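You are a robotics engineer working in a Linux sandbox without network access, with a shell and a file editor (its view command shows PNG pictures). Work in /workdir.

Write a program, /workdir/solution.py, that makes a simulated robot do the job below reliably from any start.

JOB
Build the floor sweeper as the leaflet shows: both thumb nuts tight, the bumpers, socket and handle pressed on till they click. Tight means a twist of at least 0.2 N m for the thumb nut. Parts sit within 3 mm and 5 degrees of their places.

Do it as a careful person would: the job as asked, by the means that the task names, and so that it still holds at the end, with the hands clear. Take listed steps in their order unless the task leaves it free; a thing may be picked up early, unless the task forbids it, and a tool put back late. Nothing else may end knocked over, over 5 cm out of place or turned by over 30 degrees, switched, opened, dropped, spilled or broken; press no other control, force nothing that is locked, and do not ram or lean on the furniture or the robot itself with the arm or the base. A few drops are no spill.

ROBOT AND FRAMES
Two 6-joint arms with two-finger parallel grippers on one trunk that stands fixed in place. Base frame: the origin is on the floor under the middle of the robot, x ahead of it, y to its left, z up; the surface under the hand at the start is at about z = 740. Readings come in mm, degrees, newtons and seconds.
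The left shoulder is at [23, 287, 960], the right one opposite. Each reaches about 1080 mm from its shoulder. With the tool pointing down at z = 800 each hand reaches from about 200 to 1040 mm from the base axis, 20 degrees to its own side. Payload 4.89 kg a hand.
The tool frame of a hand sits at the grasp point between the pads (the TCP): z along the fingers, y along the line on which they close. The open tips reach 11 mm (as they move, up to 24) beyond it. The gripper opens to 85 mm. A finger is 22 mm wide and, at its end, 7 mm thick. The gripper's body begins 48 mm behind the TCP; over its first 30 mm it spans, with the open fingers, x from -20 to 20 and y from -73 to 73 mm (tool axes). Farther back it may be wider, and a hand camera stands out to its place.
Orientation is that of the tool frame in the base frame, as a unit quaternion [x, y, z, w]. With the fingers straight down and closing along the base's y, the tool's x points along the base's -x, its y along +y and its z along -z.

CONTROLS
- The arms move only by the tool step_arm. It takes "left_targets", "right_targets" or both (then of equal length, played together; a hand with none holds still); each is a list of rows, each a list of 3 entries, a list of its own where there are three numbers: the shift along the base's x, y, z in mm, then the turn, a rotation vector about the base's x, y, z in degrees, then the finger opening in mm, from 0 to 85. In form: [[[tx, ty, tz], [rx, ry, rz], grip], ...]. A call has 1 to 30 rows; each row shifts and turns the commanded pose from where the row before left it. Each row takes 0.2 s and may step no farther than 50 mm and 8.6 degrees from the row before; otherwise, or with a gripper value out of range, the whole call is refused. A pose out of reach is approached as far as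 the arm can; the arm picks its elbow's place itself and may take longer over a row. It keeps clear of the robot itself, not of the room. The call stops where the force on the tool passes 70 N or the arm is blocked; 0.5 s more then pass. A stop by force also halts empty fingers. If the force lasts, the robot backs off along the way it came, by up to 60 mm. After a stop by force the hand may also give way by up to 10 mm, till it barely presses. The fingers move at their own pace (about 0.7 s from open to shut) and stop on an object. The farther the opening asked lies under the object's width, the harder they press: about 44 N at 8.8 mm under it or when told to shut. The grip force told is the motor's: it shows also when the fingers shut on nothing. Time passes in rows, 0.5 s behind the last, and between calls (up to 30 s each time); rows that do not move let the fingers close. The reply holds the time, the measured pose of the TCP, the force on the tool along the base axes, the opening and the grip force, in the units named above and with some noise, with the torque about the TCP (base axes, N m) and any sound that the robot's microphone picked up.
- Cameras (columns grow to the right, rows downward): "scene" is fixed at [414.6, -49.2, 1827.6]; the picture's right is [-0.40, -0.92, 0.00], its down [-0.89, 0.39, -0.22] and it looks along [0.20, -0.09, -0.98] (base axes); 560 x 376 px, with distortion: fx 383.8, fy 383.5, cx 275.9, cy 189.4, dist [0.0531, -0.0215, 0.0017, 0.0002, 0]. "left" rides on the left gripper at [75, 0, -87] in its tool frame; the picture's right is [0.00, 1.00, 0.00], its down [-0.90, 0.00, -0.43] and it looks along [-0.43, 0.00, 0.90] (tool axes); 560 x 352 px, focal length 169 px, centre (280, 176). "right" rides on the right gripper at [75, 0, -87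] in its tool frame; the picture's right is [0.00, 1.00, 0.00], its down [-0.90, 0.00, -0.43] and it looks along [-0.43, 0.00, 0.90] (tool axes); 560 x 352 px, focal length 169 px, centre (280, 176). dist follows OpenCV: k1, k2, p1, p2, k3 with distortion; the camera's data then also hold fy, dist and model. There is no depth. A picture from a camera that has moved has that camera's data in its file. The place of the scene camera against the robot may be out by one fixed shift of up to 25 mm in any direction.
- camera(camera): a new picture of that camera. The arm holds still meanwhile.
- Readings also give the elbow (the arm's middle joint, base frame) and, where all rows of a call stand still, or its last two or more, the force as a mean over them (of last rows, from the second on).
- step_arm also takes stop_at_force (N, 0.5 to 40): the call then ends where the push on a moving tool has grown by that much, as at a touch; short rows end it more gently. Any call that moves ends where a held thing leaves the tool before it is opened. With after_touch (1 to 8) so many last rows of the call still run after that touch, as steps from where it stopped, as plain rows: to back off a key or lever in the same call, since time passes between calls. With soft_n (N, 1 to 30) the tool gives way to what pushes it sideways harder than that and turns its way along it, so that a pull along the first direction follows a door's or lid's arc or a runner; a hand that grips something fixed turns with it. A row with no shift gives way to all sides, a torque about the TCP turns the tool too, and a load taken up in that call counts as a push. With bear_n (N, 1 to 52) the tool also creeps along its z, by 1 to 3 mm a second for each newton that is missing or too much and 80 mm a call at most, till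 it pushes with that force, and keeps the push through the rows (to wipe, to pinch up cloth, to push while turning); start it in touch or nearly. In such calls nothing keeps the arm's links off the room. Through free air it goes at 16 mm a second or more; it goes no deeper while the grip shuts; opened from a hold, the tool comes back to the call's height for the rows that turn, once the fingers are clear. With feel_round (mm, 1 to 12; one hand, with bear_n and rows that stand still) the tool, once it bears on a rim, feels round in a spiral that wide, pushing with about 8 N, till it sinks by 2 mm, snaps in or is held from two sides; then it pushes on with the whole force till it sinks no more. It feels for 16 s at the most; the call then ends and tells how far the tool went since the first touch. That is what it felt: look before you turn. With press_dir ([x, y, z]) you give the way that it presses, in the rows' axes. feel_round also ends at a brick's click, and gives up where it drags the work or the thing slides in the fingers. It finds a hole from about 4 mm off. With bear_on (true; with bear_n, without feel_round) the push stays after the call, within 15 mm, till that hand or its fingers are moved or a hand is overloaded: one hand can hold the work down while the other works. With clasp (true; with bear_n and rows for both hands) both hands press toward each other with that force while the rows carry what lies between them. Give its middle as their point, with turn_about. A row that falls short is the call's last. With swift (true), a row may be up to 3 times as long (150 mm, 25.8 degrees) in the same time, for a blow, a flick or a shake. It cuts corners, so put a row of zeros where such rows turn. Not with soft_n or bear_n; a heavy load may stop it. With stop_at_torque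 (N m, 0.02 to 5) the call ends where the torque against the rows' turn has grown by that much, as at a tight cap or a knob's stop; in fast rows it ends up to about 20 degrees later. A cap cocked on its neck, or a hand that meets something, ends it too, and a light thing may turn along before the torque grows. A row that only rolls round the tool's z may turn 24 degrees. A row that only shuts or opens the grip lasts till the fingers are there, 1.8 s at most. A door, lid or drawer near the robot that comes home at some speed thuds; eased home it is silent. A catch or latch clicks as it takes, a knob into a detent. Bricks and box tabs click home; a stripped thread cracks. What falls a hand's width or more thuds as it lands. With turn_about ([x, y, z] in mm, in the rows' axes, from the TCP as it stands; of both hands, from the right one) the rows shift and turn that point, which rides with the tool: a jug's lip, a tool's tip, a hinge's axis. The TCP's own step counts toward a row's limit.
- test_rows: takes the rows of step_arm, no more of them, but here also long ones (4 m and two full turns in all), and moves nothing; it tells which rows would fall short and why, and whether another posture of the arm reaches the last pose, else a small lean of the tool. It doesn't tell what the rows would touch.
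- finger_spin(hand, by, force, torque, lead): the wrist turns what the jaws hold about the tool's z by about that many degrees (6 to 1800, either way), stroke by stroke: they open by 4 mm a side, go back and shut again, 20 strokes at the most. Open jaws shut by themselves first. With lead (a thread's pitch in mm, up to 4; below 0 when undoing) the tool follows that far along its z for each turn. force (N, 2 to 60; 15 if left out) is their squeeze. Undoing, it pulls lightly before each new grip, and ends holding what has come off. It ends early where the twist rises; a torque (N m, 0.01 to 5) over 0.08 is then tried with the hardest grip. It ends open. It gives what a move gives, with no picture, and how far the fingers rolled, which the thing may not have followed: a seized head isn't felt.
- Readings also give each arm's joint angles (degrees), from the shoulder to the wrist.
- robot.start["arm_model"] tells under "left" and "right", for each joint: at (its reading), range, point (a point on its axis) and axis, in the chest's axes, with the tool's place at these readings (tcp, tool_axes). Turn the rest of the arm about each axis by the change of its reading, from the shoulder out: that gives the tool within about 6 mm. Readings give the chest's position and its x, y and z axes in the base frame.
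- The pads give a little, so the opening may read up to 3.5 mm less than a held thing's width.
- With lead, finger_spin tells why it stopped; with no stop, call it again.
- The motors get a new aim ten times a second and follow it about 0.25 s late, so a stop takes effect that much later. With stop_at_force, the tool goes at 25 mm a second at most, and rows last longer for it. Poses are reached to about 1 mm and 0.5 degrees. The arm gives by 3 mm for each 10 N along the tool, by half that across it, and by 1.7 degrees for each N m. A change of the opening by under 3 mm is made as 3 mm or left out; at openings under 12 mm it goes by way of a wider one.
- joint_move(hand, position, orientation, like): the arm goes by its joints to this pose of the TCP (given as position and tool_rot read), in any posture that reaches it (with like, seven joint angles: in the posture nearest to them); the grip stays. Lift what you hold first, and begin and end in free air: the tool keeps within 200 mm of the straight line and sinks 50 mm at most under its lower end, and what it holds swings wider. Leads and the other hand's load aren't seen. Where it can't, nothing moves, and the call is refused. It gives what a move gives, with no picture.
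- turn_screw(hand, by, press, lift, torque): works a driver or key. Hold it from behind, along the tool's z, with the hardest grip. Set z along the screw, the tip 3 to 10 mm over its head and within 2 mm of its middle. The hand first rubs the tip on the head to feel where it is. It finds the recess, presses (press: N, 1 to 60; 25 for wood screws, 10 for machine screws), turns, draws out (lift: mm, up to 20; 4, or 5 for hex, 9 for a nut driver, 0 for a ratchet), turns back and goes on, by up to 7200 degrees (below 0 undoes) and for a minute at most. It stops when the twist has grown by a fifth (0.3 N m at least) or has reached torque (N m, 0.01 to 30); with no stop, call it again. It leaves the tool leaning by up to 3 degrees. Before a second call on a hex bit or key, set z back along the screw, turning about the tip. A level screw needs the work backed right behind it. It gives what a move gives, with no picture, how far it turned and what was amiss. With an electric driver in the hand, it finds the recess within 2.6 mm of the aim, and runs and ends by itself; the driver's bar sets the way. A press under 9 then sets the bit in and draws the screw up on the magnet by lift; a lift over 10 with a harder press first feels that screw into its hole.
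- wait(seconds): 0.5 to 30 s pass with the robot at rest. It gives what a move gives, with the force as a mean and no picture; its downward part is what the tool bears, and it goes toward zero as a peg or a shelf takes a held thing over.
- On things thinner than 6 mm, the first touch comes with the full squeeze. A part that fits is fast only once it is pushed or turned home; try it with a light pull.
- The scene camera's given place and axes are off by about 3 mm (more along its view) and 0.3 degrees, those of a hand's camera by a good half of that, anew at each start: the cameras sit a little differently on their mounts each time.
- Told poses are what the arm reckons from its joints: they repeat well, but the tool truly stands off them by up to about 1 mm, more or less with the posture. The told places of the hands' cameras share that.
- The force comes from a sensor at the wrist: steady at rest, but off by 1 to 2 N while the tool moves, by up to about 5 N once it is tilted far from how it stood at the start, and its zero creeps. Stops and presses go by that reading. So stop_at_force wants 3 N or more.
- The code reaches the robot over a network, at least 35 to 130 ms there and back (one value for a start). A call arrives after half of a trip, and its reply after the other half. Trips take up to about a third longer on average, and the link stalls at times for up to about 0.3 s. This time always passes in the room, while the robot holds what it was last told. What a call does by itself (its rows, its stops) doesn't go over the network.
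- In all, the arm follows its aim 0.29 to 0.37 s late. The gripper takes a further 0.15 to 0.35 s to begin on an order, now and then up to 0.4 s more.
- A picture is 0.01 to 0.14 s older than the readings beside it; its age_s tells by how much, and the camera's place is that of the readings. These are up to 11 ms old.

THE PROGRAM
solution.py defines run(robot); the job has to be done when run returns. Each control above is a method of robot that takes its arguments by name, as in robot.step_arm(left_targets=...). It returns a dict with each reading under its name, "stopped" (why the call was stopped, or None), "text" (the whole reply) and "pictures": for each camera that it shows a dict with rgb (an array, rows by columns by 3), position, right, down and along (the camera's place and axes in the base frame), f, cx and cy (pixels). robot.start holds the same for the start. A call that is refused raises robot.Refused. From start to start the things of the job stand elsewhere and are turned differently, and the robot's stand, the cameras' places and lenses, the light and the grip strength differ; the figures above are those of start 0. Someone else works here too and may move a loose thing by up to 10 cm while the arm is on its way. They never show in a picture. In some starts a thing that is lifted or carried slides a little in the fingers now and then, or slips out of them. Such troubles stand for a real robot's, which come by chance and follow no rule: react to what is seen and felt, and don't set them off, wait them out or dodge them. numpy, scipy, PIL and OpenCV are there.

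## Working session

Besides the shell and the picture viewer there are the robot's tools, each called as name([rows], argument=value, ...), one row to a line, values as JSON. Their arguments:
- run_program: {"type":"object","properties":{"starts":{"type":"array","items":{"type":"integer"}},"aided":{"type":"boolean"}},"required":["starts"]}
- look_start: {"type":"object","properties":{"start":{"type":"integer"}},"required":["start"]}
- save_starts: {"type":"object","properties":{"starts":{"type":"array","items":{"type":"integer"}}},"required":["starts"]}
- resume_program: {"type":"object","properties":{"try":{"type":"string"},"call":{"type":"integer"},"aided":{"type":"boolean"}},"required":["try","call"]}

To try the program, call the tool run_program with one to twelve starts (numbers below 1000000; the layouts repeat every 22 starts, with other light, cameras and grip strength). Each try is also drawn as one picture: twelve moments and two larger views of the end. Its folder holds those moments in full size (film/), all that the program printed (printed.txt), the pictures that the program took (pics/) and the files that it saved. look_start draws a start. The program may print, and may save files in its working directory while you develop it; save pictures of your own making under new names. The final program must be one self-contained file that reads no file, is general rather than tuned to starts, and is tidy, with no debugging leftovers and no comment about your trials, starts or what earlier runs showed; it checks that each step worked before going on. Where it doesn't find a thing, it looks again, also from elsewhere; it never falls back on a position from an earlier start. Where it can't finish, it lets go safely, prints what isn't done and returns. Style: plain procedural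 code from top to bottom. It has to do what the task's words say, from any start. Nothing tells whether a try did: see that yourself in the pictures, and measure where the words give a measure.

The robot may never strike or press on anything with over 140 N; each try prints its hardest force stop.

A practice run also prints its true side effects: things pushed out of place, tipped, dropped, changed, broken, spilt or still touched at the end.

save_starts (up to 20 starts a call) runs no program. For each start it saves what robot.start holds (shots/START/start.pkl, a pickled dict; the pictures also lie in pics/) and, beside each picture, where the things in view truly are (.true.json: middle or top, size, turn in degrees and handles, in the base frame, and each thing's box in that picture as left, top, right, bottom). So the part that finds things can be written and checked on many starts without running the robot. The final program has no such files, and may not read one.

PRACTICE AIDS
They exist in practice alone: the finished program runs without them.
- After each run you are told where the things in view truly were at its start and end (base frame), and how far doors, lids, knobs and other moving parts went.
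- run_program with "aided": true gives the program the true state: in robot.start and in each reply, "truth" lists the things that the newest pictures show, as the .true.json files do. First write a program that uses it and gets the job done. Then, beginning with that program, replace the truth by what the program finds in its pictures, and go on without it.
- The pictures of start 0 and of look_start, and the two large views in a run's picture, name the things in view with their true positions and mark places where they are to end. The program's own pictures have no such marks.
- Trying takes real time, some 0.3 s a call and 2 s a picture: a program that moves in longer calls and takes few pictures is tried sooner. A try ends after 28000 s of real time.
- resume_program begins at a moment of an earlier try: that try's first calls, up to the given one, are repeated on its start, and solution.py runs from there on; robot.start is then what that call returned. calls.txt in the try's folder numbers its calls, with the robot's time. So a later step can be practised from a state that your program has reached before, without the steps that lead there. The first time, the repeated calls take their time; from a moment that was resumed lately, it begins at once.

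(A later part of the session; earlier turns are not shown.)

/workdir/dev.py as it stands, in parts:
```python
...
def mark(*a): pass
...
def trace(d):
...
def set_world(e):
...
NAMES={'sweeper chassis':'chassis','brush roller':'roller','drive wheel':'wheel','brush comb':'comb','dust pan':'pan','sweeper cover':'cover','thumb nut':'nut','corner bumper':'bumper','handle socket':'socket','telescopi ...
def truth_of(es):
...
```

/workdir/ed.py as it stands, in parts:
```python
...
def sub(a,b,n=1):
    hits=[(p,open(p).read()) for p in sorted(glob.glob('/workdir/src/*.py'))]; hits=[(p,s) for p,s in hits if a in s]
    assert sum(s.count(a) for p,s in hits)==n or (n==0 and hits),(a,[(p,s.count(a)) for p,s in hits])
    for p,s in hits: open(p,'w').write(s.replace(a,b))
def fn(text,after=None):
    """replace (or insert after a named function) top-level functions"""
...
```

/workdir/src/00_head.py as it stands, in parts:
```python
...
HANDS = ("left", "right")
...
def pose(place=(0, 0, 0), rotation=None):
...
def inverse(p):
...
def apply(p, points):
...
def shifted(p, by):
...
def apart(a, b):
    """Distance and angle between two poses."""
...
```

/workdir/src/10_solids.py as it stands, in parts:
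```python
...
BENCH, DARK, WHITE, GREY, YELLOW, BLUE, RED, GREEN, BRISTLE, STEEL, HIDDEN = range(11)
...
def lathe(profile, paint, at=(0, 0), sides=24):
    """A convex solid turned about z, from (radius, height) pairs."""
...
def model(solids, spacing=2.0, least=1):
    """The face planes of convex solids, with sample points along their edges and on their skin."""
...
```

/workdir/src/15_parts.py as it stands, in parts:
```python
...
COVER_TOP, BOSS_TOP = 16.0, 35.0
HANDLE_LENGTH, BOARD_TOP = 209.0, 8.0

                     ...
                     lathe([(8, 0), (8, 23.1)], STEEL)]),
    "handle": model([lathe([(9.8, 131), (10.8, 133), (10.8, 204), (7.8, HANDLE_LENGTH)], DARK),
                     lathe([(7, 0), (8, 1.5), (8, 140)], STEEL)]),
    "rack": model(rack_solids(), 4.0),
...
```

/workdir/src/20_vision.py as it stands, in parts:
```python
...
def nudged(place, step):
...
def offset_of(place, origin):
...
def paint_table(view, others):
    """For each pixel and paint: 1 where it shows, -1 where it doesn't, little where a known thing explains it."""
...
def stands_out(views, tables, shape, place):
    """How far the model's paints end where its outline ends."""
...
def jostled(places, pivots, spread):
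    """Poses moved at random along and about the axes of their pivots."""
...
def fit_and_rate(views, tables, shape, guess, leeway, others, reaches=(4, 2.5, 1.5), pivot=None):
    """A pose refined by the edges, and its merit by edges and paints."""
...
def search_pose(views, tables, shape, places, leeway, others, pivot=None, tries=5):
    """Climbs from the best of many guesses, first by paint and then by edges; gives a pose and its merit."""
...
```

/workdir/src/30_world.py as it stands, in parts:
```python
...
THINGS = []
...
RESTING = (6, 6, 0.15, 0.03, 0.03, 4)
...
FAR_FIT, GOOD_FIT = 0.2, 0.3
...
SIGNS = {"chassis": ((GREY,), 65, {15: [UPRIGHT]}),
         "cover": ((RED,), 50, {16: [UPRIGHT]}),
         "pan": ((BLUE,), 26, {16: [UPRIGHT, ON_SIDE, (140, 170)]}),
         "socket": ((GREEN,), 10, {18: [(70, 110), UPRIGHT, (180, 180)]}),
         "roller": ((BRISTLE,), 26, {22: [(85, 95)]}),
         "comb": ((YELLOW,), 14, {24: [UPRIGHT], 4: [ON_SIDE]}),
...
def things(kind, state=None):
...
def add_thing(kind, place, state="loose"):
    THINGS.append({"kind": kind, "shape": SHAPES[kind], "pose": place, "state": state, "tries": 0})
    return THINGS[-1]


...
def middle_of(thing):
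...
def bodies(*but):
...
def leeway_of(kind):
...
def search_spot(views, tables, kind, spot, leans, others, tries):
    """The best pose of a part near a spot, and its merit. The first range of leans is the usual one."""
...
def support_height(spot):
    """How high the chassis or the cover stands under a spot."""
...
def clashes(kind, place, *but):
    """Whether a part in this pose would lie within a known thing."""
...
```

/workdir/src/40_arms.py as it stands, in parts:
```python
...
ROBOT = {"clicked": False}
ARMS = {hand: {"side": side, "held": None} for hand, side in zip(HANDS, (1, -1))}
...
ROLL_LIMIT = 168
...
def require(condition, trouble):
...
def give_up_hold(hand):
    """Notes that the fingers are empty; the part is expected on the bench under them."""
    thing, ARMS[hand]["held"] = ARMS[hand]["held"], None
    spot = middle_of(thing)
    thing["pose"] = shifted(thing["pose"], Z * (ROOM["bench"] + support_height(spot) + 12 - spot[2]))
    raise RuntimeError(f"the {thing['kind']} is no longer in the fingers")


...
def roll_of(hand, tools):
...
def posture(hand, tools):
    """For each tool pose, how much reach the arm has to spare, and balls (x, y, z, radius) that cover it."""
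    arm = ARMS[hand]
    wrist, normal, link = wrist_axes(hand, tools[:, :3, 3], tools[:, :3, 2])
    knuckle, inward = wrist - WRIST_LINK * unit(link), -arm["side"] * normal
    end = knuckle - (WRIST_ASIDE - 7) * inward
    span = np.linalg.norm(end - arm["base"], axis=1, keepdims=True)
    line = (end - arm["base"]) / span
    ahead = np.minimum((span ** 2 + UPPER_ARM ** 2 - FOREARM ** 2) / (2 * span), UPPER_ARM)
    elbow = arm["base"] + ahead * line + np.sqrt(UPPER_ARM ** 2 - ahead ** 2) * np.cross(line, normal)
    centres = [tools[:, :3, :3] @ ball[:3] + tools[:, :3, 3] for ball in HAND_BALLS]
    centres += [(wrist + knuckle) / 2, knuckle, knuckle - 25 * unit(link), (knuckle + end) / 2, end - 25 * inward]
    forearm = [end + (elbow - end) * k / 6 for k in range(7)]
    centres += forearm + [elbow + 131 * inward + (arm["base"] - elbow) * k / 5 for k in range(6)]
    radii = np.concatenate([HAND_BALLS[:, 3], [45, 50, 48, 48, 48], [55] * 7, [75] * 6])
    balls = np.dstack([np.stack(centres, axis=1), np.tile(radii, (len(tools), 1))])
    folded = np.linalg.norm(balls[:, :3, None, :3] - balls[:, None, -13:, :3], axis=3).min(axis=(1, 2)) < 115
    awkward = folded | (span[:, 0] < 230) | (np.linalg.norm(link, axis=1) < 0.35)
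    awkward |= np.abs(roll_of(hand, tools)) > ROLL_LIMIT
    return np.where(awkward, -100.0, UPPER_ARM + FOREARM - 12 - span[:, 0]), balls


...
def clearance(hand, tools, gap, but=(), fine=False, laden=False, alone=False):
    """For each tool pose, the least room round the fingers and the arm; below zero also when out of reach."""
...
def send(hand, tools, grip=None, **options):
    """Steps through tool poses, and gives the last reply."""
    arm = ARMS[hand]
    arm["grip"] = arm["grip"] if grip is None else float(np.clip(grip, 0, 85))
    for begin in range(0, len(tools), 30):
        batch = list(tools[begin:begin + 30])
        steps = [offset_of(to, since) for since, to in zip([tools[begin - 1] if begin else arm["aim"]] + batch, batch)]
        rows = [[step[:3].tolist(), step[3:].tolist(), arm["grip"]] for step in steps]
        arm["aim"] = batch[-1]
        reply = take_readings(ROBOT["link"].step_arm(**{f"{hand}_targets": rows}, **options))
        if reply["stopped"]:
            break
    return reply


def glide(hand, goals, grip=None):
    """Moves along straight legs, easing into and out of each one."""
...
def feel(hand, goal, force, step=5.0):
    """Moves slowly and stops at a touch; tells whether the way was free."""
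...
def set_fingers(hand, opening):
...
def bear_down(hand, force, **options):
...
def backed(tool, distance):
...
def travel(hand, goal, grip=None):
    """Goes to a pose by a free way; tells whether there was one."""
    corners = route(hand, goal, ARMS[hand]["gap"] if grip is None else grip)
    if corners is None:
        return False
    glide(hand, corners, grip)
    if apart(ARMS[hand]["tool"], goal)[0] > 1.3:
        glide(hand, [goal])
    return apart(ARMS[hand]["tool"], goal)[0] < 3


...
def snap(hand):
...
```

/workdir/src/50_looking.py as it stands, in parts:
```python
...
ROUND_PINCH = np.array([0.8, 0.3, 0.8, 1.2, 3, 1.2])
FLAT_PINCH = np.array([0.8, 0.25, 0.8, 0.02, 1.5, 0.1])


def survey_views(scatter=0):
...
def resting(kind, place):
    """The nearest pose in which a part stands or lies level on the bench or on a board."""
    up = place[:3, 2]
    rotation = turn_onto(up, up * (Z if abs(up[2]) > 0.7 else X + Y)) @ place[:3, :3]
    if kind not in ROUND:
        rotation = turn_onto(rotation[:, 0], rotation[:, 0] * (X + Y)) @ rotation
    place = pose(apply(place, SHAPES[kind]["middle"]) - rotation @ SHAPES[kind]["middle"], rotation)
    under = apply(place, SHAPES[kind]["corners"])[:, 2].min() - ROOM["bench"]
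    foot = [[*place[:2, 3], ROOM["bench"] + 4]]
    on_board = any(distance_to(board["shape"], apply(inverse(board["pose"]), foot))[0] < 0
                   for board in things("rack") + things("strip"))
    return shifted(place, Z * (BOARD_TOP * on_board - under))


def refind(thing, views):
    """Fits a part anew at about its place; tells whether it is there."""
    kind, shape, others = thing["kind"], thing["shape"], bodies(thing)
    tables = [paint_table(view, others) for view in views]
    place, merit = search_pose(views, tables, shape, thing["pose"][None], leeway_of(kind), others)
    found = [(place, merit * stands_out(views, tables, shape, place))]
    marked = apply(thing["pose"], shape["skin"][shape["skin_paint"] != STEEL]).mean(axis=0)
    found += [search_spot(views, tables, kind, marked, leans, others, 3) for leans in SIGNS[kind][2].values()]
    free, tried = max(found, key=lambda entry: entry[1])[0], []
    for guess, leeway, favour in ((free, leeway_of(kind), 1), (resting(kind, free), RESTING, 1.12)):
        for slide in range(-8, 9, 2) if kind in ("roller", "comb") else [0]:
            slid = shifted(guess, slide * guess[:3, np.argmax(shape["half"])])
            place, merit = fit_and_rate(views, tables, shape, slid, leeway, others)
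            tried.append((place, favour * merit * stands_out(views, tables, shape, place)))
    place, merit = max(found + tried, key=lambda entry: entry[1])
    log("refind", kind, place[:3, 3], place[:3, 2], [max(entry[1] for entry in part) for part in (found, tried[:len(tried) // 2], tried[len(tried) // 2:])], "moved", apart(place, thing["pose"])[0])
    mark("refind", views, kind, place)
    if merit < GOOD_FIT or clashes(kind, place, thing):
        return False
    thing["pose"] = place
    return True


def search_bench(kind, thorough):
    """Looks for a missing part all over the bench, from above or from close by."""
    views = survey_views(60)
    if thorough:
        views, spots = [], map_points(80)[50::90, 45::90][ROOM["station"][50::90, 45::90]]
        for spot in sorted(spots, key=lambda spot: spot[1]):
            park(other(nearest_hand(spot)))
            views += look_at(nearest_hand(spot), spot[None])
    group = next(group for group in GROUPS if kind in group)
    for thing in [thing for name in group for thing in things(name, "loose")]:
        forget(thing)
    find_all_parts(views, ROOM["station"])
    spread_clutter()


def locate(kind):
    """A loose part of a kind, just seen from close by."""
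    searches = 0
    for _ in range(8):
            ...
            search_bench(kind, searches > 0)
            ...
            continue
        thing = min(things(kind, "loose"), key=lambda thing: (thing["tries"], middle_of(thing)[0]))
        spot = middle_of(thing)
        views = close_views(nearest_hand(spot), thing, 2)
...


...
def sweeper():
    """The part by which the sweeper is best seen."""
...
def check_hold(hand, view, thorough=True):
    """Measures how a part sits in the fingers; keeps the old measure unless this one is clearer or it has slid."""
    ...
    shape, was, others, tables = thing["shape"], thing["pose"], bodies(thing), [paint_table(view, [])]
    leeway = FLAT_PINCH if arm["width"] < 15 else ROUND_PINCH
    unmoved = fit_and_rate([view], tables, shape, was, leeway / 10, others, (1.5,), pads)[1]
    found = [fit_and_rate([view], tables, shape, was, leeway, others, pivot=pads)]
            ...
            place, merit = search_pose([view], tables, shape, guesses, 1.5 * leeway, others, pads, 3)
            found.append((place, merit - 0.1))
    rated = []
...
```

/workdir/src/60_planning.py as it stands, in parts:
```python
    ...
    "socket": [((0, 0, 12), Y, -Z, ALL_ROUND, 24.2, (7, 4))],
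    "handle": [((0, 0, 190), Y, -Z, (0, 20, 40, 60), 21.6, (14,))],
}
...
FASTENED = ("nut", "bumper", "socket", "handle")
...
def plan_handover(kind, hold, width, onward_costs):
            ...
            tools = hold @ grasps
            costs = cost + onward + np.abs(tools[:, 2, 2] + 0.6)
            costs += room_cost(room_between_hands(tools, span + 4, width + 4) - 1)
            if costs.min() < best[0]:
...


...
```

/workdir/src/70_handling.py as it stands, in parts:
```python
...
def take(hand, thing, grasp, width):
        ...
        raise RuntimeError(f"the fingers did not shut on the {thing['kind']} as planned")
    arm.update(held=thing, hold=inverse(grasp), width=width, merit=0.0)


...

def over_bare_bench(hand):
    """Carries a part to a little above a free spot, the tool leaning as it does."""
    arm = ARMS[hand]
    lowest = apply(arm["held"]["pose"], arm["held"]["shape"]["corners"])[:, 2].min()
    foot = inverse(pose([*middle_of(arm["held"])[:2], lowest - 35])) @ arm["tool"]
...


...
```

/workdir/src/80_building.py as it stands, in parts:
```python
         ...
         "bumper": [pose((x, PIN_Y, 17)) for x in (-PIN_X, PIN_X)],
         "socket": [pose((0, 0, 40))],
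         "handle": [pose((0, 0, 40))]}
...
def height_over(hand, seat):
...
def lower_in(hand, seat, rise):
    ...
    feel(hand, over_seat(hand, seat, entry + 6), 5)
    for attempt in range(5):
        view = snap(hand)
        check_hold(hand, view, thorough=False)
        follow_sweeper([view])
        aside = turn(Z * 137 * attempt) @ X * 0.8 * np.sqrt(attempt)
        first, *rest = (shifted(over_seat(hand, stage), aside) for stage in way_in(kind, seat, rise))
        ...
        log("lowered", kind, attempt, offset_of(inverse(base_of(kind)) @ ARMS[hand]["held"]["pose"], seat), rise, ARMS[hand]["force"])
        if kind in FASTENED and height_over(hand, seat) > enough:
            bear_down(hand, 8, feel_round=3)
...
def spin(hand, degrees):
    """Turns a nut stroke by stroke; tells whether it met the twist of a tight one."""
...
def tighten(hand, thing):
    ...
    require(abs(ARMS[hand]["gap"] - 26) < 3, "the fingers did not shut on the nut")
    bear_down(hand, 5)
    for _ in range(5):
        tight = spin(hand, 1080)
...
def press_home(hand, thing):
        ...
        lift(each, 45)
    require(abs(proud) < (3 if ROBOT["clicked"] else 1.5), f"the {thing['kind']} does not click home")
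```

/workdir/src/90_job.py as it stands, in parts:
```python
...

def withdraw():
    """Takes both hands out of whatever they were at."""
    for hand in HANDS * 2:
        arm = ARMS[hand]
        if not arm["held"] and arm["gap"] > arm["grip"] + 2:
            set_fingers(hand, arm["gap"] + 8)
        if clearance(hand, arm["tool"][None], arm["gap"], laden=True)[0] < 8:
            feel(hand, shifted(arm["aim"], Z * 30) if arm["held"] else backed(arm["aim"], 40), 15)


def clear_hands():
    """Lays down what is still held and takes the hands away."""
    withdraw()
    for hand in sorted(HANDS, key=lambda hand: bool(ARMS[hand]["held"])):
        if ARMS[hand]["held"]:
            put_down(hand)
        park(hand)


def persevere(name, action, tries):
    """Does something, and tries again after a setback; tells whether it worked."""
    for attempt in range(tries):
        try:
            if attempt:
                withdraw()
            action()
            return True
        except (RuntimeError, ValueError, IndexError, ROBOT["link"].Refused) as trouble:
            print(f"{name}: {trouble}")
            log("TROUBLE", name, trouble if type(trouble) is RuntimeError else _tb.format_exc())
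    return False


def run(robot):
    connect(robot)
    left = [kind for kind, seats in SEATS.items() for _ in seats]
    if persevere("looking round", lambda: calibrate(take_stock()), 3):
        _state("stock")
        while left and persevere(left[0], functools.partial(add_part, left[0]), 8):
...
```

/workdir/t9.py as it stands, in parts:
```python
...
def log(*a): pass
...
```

```bash
cd /workdir && cat > /tmp/p.py <<'EOF'
import sys; sys.path.insert(0,'/workdir')
from ed import *
sub("HANDLE_LENGTH, BOARD_TOP = 209.0, 8.0","BOARD_TOP = 8.0")
sub('''model([lathe([(9.8, 131), (10.8, 133), (10.8, 204), (7.8, HANDLE_LENGTH)], DARK),
                     lathe([(7, 0), (8, 1.5), (8, 140)], STEEL)]),''','''model([lathe([(11.2, 132), (11.2, 204.3), (7.4, 210.4)], DARK), lathe([(8, 30), (8, 140)], STEEL),
                     lathe([(7, 0), (8, 1.5), (8, 30)], HIDDEN)]),''')
sub('shape["skin_paint"] != STEEL','shape["skin_paint"] < STEEL',2)
sub('''"handle": [((0, 0, 190), Y, -Z, (0, 20, 40, 60), 21.6, (14,))],''','''"handle": [((0, 0, 190), Y, -Z, (0, 20), 22.4, (14,)), ((0, 0, 145), Y, -Z, (60,), 22.4, (5,))],''')
sub('''    awkward |= np.abs(roll_of(hand, tools)) > ROLL_LIMIT
''','''    awkward |= (np.abs(roll_of(hand, tools)) > ROLL_LIMIT) | (tools[:, 2, 2] > -0.15)
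''')
sub('''            costs = cost + onward + np.abs(tools[:, 2, 2] + 0.6)
''','''            costs = np.where(tools[:, 2, 2] > -0.8, cost + onward + np.abs(tools[:, 2, 2] + 0.5), np.inf)
''')
sub('''        if reply["stopped"]:
            break
    return reply
''','''        if reply["stopped"]:
            break
        require(options or np.all(np.less(apart(arm["tool"], batch[-1]), (12, 4))), "the arm fell short of its way")
    return reply
''')
sub('''    glide(hand, corners, grip)
    if apart(ARMS[hand]["tool"], goal)[0] > 1.3:''','''    glide(hand, corners, grip)
    if apart(ARMS[hand]["tool"], goal)[0] > 1.3:''')
fn('''
def withdraw():
    """Takes both hands out of whatever they were at, and out of postures that no way leads from."""
    for hand in HANDS * 2:
        arm = ARMS[hand]
        if not arm["held"] and arm["gap"] > arm["grip"] + 2:
            set_fingers(hand, arm["gap"] + 8)
        if clearance(hand, arm["tool"][None], arm["gap"], laden=True)[0] < 12:
            goal = shifted(arm["aim"], Z * 30) if arm["held"] else backed(arm["aim"], 40)
            goals = jostled(np.tile(goal, (300, 1, 1)), goal, np.linspace(0, 25, 300)[:, None])
            feel(hand, goals[np.argmax(posture(hand, goals)[0] > 3)], 15)


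def refind(thing, views):
    """Fits a part anew at about its place, favouring poses in which it rests; tells whether it is there."""
    kind, shape, others = thing["kind"], thing["shape"], bodies(thing)
    tables = [paint_table(view, others) for view in views]
    place, merit = search_pose(views, tables, shape, thing["pose"][None], leeway_of(kind), others)
    found = [(place, merit * stands_out(views, tables, shape, place))]
    marked = apply(thing["pose"], shape["skin"][shape["skin_paint"] < STEEL]).mean(axis=0)
    found += [search_spot(views, tables, kind, marked, [lean], others, 3)
              for leans in SIGNS[kind][2].values() for lean in leans]
    free, most = max(found, key=lambda entry: entry[1])
    guesses = [(free, leeway_of(kind), 1)]
    guesses += [(resting(kind, place), RESTING, 1.2) for place, merit in found if merit >= 0.6 * most]
    for guess, leeway, favour in guesses:
        for slide in range(-8, 9, 2) if kind in ("roller", "comb") else [0]:
            slid = shifted(guess, slide * guess[:3, np.argmax(shape["half"])])
            place, merit = fit_and_rate(views, tables, shape, slid, leeway, others)
            found.append((place, favour * merit * stands_out(views, tables, shape, place)))
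    place, merit = max(found, key=lambda entry: entry[1])
    log("refind", kind, place[:3, 3], place[:3, 2], (most, merit), "moved", apart(place, thing["pose"])[0])
    mark("refind", views, kind, place)
    if merit < GOOD_FIT or clashes(kind, place, thing):
        return False
    thing["pose"] = place
    return True
''')
sub('''    leeway = FLAT_PINCH if arm["width"] < 15 else ROUND_PINCH
    unmoved''','''    leeway = LONG_PINCH if thing["kind"] == "handle" else FLAT_PINCH if arm["width"] < 15 else ROUND_PINCH
    unmoved''')
sub('''FLAT_PINCH = np.array([0.8, 0.25, 0.8, 0.02, 1.5, 0.1])
''','''FLAT_PINCH = np.array([0.8, 0.25, 0.8, 0.02, 1.5, 0.1])
LONG_PINCH = np.array([0.5, 0.2, 0.8, 0.05, 0.1, 0.05])
''')
sub("found.append((place, merit - 0.1))","found.append((place, merit * stands_out([view], tables, shape, place) - 0.15))")
sub('''    arm.update(held=thing, hold=inverse(grasp), width=width, merit=0.0)
''','''    miss = offset_of(inverse(goal) @ arm["tool"], np.eye(4)) * [1, 0, 1, 0, 1, 0]
    arm.update(held=thing, hold=inverse(grasp @ nudged(np.eye(4), miss)), width=width, merit=0.0)
''')
sub('''        over_bare_bench(hand)
        check_hold(hand, snap(hand))
''','''        over_bare_bench(hand)
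        ARMS[hand]["merit"] = 0.0
        check_hold(hand, snap(hand))
''')
sub('''    for attempt in range(5):
        view = snap(hand)''','''    attempts, scatter = (20, 1.6) if kind == "handle" else (5, 0.8)
    for attempt in range(attempts):
        view = snap(hand)''')
sub("@ X * 0.8 * np.sqrt(attempt)","@ X * scatter * np.sqrt(attempt)")
sub('''        if kind in FASTENED and height_over(hand, seat) > enough:''','''        if kind in FASTENED and kind != "handle" and height_over(hand, seat) > enough:''')
sub('''"state": state, "tries": 0})''','''"state": state, "tries": 0, "fell": False})''')
sub('''    raise RuntimeError(f"the {thing['kind']} is no longer in the fingers")''','''    thing["fell"] = True
    raise RuntimeError(f"the {thing['kind']} is no longer in the fingers")''')
sub('''        thing = min(things(kind, "loose"), key=lambda thing: (thing["tries"], middle_of(thing)[0]))
''','''        thing = min(things(kind, "loose"), key=place_in_line)
''')
fn('''
def place_in_line(thing):
    """A part that fell or lies on the sweeper comes first, then one not yet tried, then the nearest."""
    spot = middle_of(thing)
    return not (thing["fell"] or support_height(spot)), thing["tries"], spot[0]
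''',after='search_bench')
sub('''    bear_down(hand, 5)
    for _ in range(5):''','''    if thing["tries"] > 2:
        spin(hand, -400)
        glide(hand, [tool])
        set_fingers(hand, 0)
    bear_down(hand, 5)
    for _ in range(5):''')
sub('''"socket": [pose((0, 0, 40))],''','''"socket": [pose((0, 0, 39.4))],''')
EOF
python3 /tmp/p.py && python3 t13.py socket,handle,nut '013_*' | cut -c1-150
```

```text
013_start10 82 nut refind 0.1 -0.5 0.6 tilt 0.0/0 [0.63 0.76]
84 take 0.5 -0.2 0.5 tilt 0.0/0 m 0.81
92 hold -0.4 0.1 0.5 tilt 0.0/0 0.61 0.72 0 -> 0.2 0.2 0.7 tilt 0.1/0 [-0.3 -0.1 -0.1 -0.1 -0.1 -0. ]
94 hold 0.6 0.5 0.5 tilt 0.6/1 0.46 0.55 0
97 hold -0.5 0.2 0.8 tilt 0.6/1 0.52 0.53 0
013_start10 167 socket refind 0.6 0.1 0.4 tilt 72.8/73 [0.81 0.81]
170 take 1.0 0.2 0.2 tilt 72.9/73 m 0.76
178 hold 1.0 0.2 0.2 tilt 72.9/73 0.70 0.70 0 -> 1.1 0.2 0.4 tilt 73.1/73 [-0.1 0. -0.2 0.3 -0.2 0.2]
180 hold -0.3 -0.6 0.0 tilt 0.3/4 0.24 0.71 0 -> -0.2 -1.9 0.2 tilt 0.4/4 [-0.9 0. -0.8 0.1 0.1 0.1]
183 hold -0.3 -1.1 -0.1 tilt 0.4/4 0.71 0.74 0 -> -0.4 -1.2 0.1 tilt 0.6/4 [-0. 0. -0.2 0.1 -0.1 0.1]
013_start10 199 handle refind no truth [0.62 0.74]
201 take no truth m 0.50
209 hold no truth 0.62 0.64 0 -> no truth [ 0.1 0. 0.1 -0. 0. 0. ]
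211 hold no truth 0.44 0.45 0
214 hold no truth 0.25 0.27 0
013_start11 86 nut refind -0.3 0.1 0.6 tilt 0.0/0 [0.77 0.9 ]
89 take 0.1 0.2 0.5 tilt 0.0/0 m 0.76
97 hold 0.1 0.2 0.5 tilt 0.0/0 0.47 0.56 0 -> -0.5 0.3 0.1 tilt 1.4/0 [0.4 0.1 0.5 0. 1.3 0. ]
100 hold 0.1 -0.0 0.5 tilt 67.5/67 0.64 0.78 0 -> 0.1 0.2 -0.0 tilt 68.6/67 [-0.6 -0. 0.2 -0.2 1.1 -0. ]
104 take 0.2 0.2 0.1 tilt 68.6/67 m 0.52
113 hold 15.4 27.3 226.1 tilt 68.6/67 0.00 0.00 0
013_start11 246 socket refind 0.7 0.0 0.1 tilt 90.0/90 [0.8 0.92]
248 take 0.7 0.3 0.2 tilt 89.9/90 m 0.87
256 hold 0.7 0.3 0.2 tilt 89.9/90 0.79 0.82 0 -> 0.6 0.5 0.0 tilt 89.7/90 [ 0. 0.2 0.2 -0.2 -0.3 0.3]
259 hold -0.3 -0.9 -0.1 tilt 0.6/1 0.18 0.21 0
262 hold -0.2 -0.6 0.0 tilt 0.8/1 0.07 0.09 0
013_start11 278 handle refind -0.4 -0.1 0.2 tilt 0.0/0 [0.75 0.86]
281 take 0.4 0.1 0.2 tilt 0.1/0 m 0.40
289 hold 0.4 0.1 0.2 tilt 0.1/0 0.41 0.43 0 -> 0.2 -0.0 0.6 tilt 0.1/0 [-0.2 -0.1 -0.4 0. -0. -0. ]
291 hold no truth 0.41 0.43 0
294 hold no truth 0.41 0.43 0 -> no truth [ 0. -0. 0.3 -0. -0. -0. ]
301 hold no truth 0.42 0.46 0 -> no truth [-0.1 0. -0.3 0. 0. 0. ]
013_start13 84 nut refind 0.1 0.8 0.5 tilt 0.0/0 [0.73 0.94]
86 take 0.6 0.9 0.6 tilt 0.0/0 m 0.78
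94 hold 0.3 -0.0 -0.4 tilt 0.0/0 0.55 0.69 0 -> 0.7 0.1 -0.3 tilt 0.6/0 [-0.3 0.2 -0.2 0.2 0.5 0. ]
96 hold -0.7 0.7 0.4 tilt 0.4/1 0.58 0.58 0
99 hold -0.4 -0.1 0.1 tilt 0.4/1 0.41 0.55 0
013_start13 169 socket refind -0.6 0.5 0.1 tilt 90.0/90 [0.75 0.9 ]
172 take -0.3 0.5 0.2 tilt 90.0/90 m 0.88
180 hold -0.3 -0.5 0.2 tilt 90.0/90 0.80 0.89 0 -> -0.4 -0.3 0.1 tilt 89.8/90 [ 0.1 0.2 0.2 -0.3 -0.2 0.5]
183 hold 1.1 0.6 -0.7 tilt 0.9/1 0.29 0.34 0
186 hold 0.7 0.7 0.2 tilt 0.9/1 0.15 0.18 0
013_start13 202 handle refind no truth [0.72 0.85]
204 take no truth m 0.40
212 hold no truth 0.59 0.58 0 -> no truth [ 0.1 -0.1 0.1 0. 0. 0. ]
214 hold no truth 0.30 0.35 0
217 hold no truth 0.23 0.25 0
013_start3 84 nut refind -1.0 -0.2 0.5 tilt 0.0/0 [0.51 0.9 ]
87 take 0.3 -1.0 0.5 tilt 0.0/0 m 0.71
95 hold 0.3 -1.0 0.5 tilt 0.0/0 0.54 0.56 0 -> -0.8 -0.6 0.3 tilt 0.6/0 [0.1 0.1 0.2 0.1 0.6 0. ]
97 hold -1.4 0.9 0.7 tilt 0.2/1 0.44 0.52 0
100 hold -0.9 0.4 0.3 tilt 0.2/1 0.52 0.52 0
013_start3 170 socket refind 0.6 -0.4 0.2 tilt 90.0/90 [0.79 0.91]
173 take 0.0 -0.5 0.5 tilt 89.9/90 m 0.79
181 hold -0.6 0.3 -0.5 tilt 89.9/90 0.13 0.14 0
184 hold 0.2 0.4 -0.5 tilt 0.3/0 0.31 0.33 0 -> 0.0 0.3 -0.4 tilt 0.9/0 [ 0. 0.1 -0. 0.1 -0.6 0.2]
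187 hold -0.3 0.8 -0.4 tilt 23.0/22 0.42 0.44 0 -> -0.3 0.7 -0.4 tilt 23.2/22 [ 0.1 0.1 -0. 0.1 -0.2 0.2]
013_start3 200 socket refind -0.0 -0.2 10.6 tilt 0.0/90 [0. 0.]
013_start3 229 socket refind 0.5 -0.8 0.1 tilt 90.0/90 [0.72 0.72]
232 take 0.6 0.0 0.1 tilt 89.9/90 m 0.81
240 hold 0.6 0.0 0.1 tilt 89.9/90 0.75 0.79 0 -> 0.3 0.1 -0.2 tilt 89.5/90 [ 0.1 0. 0.4 0. -0.6 0. ]
243 hold -0.5 -0.2 0.5 tilt 0.2/0 0.63 0.64 0
247 hold -0.6 0.0 0.6 tilt 0.6/0 0.26 0.32 0
013_start3 263 handle refind no truth [0.5 0.6]
265 take no truth m 0.54
273 hold no truth 0.56 0.58 0 -> no truth [ 0.1 0.2 0.3 -0. 0. 0. ]
275 hold no truth 0.33 0.34 0
278 hold no truth 0.26 0.31 0
013_start6 84 nut refind -0.1 -0.3 0.6 tilt 0.0/0 [0.72 0.85]
86 take 0.3 0.3 0.5 tilt 0.0/0 m 0.81
94 hold 0.2 -0.7 0.5 tilt 0.0/0 0.66 0.68 0 -> 0.1 0.8 0.3 tilt 0.7/0 [0.1 0.1 0.2 0. 0.7 0. ]
97 hold 0.6 0.2 1.0 tilt 87.7/92 0.84 0.88 0 -> 0.5 0.5 0.7 tilt 87.4/92 [-0.3 0. 0.1 -0.1 0.3 0. ]
101 take -0.3 0.2 0.9 tilt 87.3/92 m 0.47
110 hold -0.7 -0.7 0.9 tilt 87.3/92 0.62 0.69 0 -> -0.6 -1.0 0.6 tilt 88.7/92 [-0.4 -0.1 0.1 -0.2 1.8 -0. ]
116 hold 0.8 -0.4 0.5 tilt 0.6/178 0.47 0.49 0
119 hold 0.6 -0.2 -0.2 tilt 0.6/178 0.41 0.43 0
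013_start6 187 socket refind 0.0 -0.3 0.3 tilt 90.0/90 [0.84 0.95]
189 take -0.3 -0.6 0.6 tilt 89.9/90 m 0.40
197 hold 0.3 0.2 0.6 tilt 89.9/90 0.12 0.12 0
200 hold -0.6 0.5 0.3 tilt 0.5/1 0.25 0.27 0
203 hold -0.5 0.1 0.9 tilt 23.5/24 0.27 0.30 0 -> -0.2 -0.0 0.9 tilt 23.9/24 [ 0.3 0.1 0.1 0.1 -0.4 0.1]
013_start6 216 socket refind 0.1 0.1 10.6 tilt 0.0/90 [0. 0.]
013_start6 246 socket refind -0.2 0.2 -0.4 tilt 89.7/90 [0.71 0.71]
249 take -0.3 0.5 -0.4 tilt 89.8/90 m 0.82
257 hold 0.5 -0.1 0.6 tilt 89.8/90 0.81 0.86 0 -> 0.2 -0.0 0.5 tilt 89.9/90 [ 0.2 0.1 0.2 -0.1 -0.3 0.2]
259 hold -0.2 -0.6 0.9 tilt 0.2/0 0.36 0.40 0
262 hold -0.1 0.1 0.5 tilt 0.2/0 0.19 0.21 0
013_start6 277 handle refind -0.5 0.3 0.2 tilt 0.0/0 [0.67 0.82]
279 take -0.6 0.3 0.2 tilt 0.0/0 m 0.62
287 hold 0.3 0.1 0.2 tilt 0.0/0 0.55 0.59 0 -> 0.1 0.0 0.2 tilt 0.0/0 [ 0.2 0.2 0. -0. 0. -0. ]
289 hold no truth 0.34 0.40 0
292 hold no truth 0.33 0.35 0
013_start7 114 nut refind -0.6 -0.3 0.6 tilt 0.0/0 [0.8 0.95]
116 take 0.7 -0.3 0.5 tilt 0.0/0 m 0.81
124 hold -0.5 0.6 0.5 tilt 0.0/0 0.40 0.49 0 -> -0.3 -0.4 0.2 tilt 0.4/0 [ 0.3 0.2 0.3 0.1 0.4 -0. ]
126 hold 0.5 -0.5 0.2 tilt 0.3/0 0.51 0.52 0 -> -0.4 -0.5 0.2 tilt 0.6/0 [ 0. 0.2 0.1 0.2 0.6 -0. ]
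129 hold -0.3 -0.4 0.2 tilt 0.2/1 0.44 0.48 0
013_start7 197 socket refind 0.5 0.1 0.2 tilt 90.0/90 [0.75 0.88]
199 take 0.5 0.1 0.2 tilt 90.0/90 m 0.90
207 hold 0.5 0.1 0.2 tilt 90.0/90 0.85 0.90 0 -> 0.6 0.2 -0.2 tilt 88.8/90 [-0.3 0.1 0.3 -0.1 -1.2 0.1]
210 hold 0.5 0.7 0.1 tilt 0.6/1 0.46 0.54 0
213 hold -0.1 0.5 0.7 tilt 0.6/1 0.33 0.46 0
013_start7 229 handle refind no truth [0.64 0.75]
231 take no truth m 0.51
239 hold no truth 0.40 0.39 0 -> no truth [ 0. 0.3 -0.1 -0. 0. 0. ]
241 hold no truth 0.25 0.32 0
244 hold no truth 0.17 0.20 0
```

```bash
cd /workdir && cat > /tmp/p.py <<'EOF'
import sys; sys.path.insert(0,'/workdir')
from ed import *
sub('''    return shifted(place, Z * (BOARD_TOP * on_board - under))''','''    on_sweeper = 0 if kind in ("chassis", "cover") else support_height(place[:3, 3])
    return shifted(place, Z * (max(BOARD_TOP * on_board, on_sweeper) - under))''')
sub("stands or lies level on the bench or on a board.","stands or lies level on the bench, on a board or on the sweeper.")
EOF
python3 /tmp/p.py; cat > t15.py <<'EOF'
"""t15.py runs: stock vs truth"""
from dev import *
for d in [d for p in sys.argv[1:] for d in sorted(glob.glob('runs/'+p))]:
    es=build.trace(d); st=[e for e in es if e['what']=='state'][0]; T=truth_of([e for e in es if e['what']=='view' and e['n']<=26]); out=[]
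    set_world(st); used=set()
    for t in T:
        k=NAMES.get(t['name'])
        if k:
            c=sorted((np.linalg.norm(middle_of(h)-t['centre']),id(h)) for h in things(k))
            if not c or c[0][0]>10: out.append('miss %s %s'%(k,np.round(t['centre'])))
            else: used.add(c[0][1])
    out+=['false %s %s'%(h['kind'],middle_of(h).round()) for h in THINGS if h['state']!='fixed' and id(h) not in used and h['kind']!='handle']
    print(d[5:],len(THINGS),out)
EOF
python3 t15.py '013*'; W=170 ./lg 013_start7 49 100 | grep -v under; for s in 3 6 7 10 13; do W=170 ./lg 013_start$s | grep -E "touch|pressed|TROUBLE|NO ROUTE" | grep -v -e socket -e handle; done
```

```text
013_start10 20 ['miss pan [744. 342. 756.]', 'false pan [748. 341. 744.]']
013_start11 20 []
013_start13 20 []
013_start3 20 []
013_start6 20 []
013_start7 20 []
[50 156s] mounts ([ 0.52 0.63 4.31 0.07 -0.08 -0.12] [ 0.27 0.73 -2.47 -0.05 0.21 -0.3 ]) [586.66 -75.58 740. ]
[50 156s] STATE stock
[56 182s] refind cover [450.2 182.64 738.21] [0.02 0.23 0.97] (0.07 0.07 0.01) moved 33.55
[84 250s] refind cover [387.1 167.76 740.01] [-0. 0. 1.] (0.74 0.78 0.84) moved 0.96
[87 259s] take cover [-0.61 0.11 0.5 0.12 -0.1 0.12] 0.84
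[95 269s] hold cover [-0.28 -0.09 0.17 0.04 -0.3 0.14] 0.80 0.82 0 True
[95 269s] placing left 0.03 0.00
[97 274s] hold cover [-0.23 -0.05 0.17 0.11 0.21 0.1 ] 0.70 0.71 0 False
[97 274s] follow chassis [ 0.23 0.16 0.18 -0. 0. -0.21] 0.74
[100 278s] hold cover [-0.11 -0.27 -0.29 -0.02 -0.3 -0. ] 0.73 0.78 0 False
[100 278s] follow chassis [0. 0. 0. 0. 0. 0.] 0.00
[77 221s] touch cover -0.83 [ 0. 0. -1.]
[109 286s] touch cover 0.14 [ 0.12 -0.23 -0.97]
[126 465s] touch nut -0.04 [ 0. 0. -1.]
[156 538s] touch bumper 0.86 [ 0. 0. -1.]
[159 547s] touch cover 0.27 [ 0. 0. -1.]
[162 551s] pressed bumper 28 -0.34 True
[77 226s] touch cover -0.74 [ 0. 0. -1.]
[129 363s] touch cover 0.14 [ 0.12 -0.23 -0.97]
[145 537s] touch nut 0.26 [ 0. 0. -1.]
[175 602s] touch bumper 1.36 [ 0. 0. -1.]
[177 610s] touch cover 0.36 [ 0. 0. -1.]
[180 615s] pressed bumper 28 -0.14 True
[108 292s] touch cover -0.73 [ 0. 0. -1.]
[140 366s] touch cover -0.26 [ 0. 0.26 -0.97]
[157 551s] touch nut 0.26 [ 0. 0. -1.]
[185 610s] touch bumper 0.66 [ 0. 0. -1.]
[187 619s] touch cover 0.37 [ 0. 0. -1.]
[190 623s] pressed bumper 28 -0.74 True
[77 216s] touch cover -0.83 [ 0. 0. -1.]
[106 266s] touch cover 0.24 [ 0.14 0.22 -0.97]
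[126 450s] touch nut 0.26 [ 0. 0. -1.]
[154 511s] touch bumper 1.06 [ 0. 0. -1.]
[156 520s] touch cover 0.07 [ 0. 0. -1.]
[159 524s] pressed bumper 28 -0.24 True
[79 225s] touch cover -0.83 [ 0. 0. -1.]
[108 280s] touch cover -0.46 [ 0.09 0.24 -0.97]
[127 467s] touch nut 0.36 [ 0. 0. -1.]
[156 528s] touch bumper 1.16 [ 0. 0. -1.]
[158 536s] touch cover -0.43 [ 0. 0. -1.]
[162 543s] pressed bumper 40 -0.34 True
```

```bash
cd /workdir && cat > /tmp/p.py <<'EOF'
import sys; sys.path.insert(0,'/workdir')
from ed import *
sub('(3 if ROBOT["clicked"] else 1.5)','(3 if ROBOT["clicked"] else 0.6)')
EOF
python3 /tmp/p.py; python3 build.py dev
```

```text
2068 lines
```

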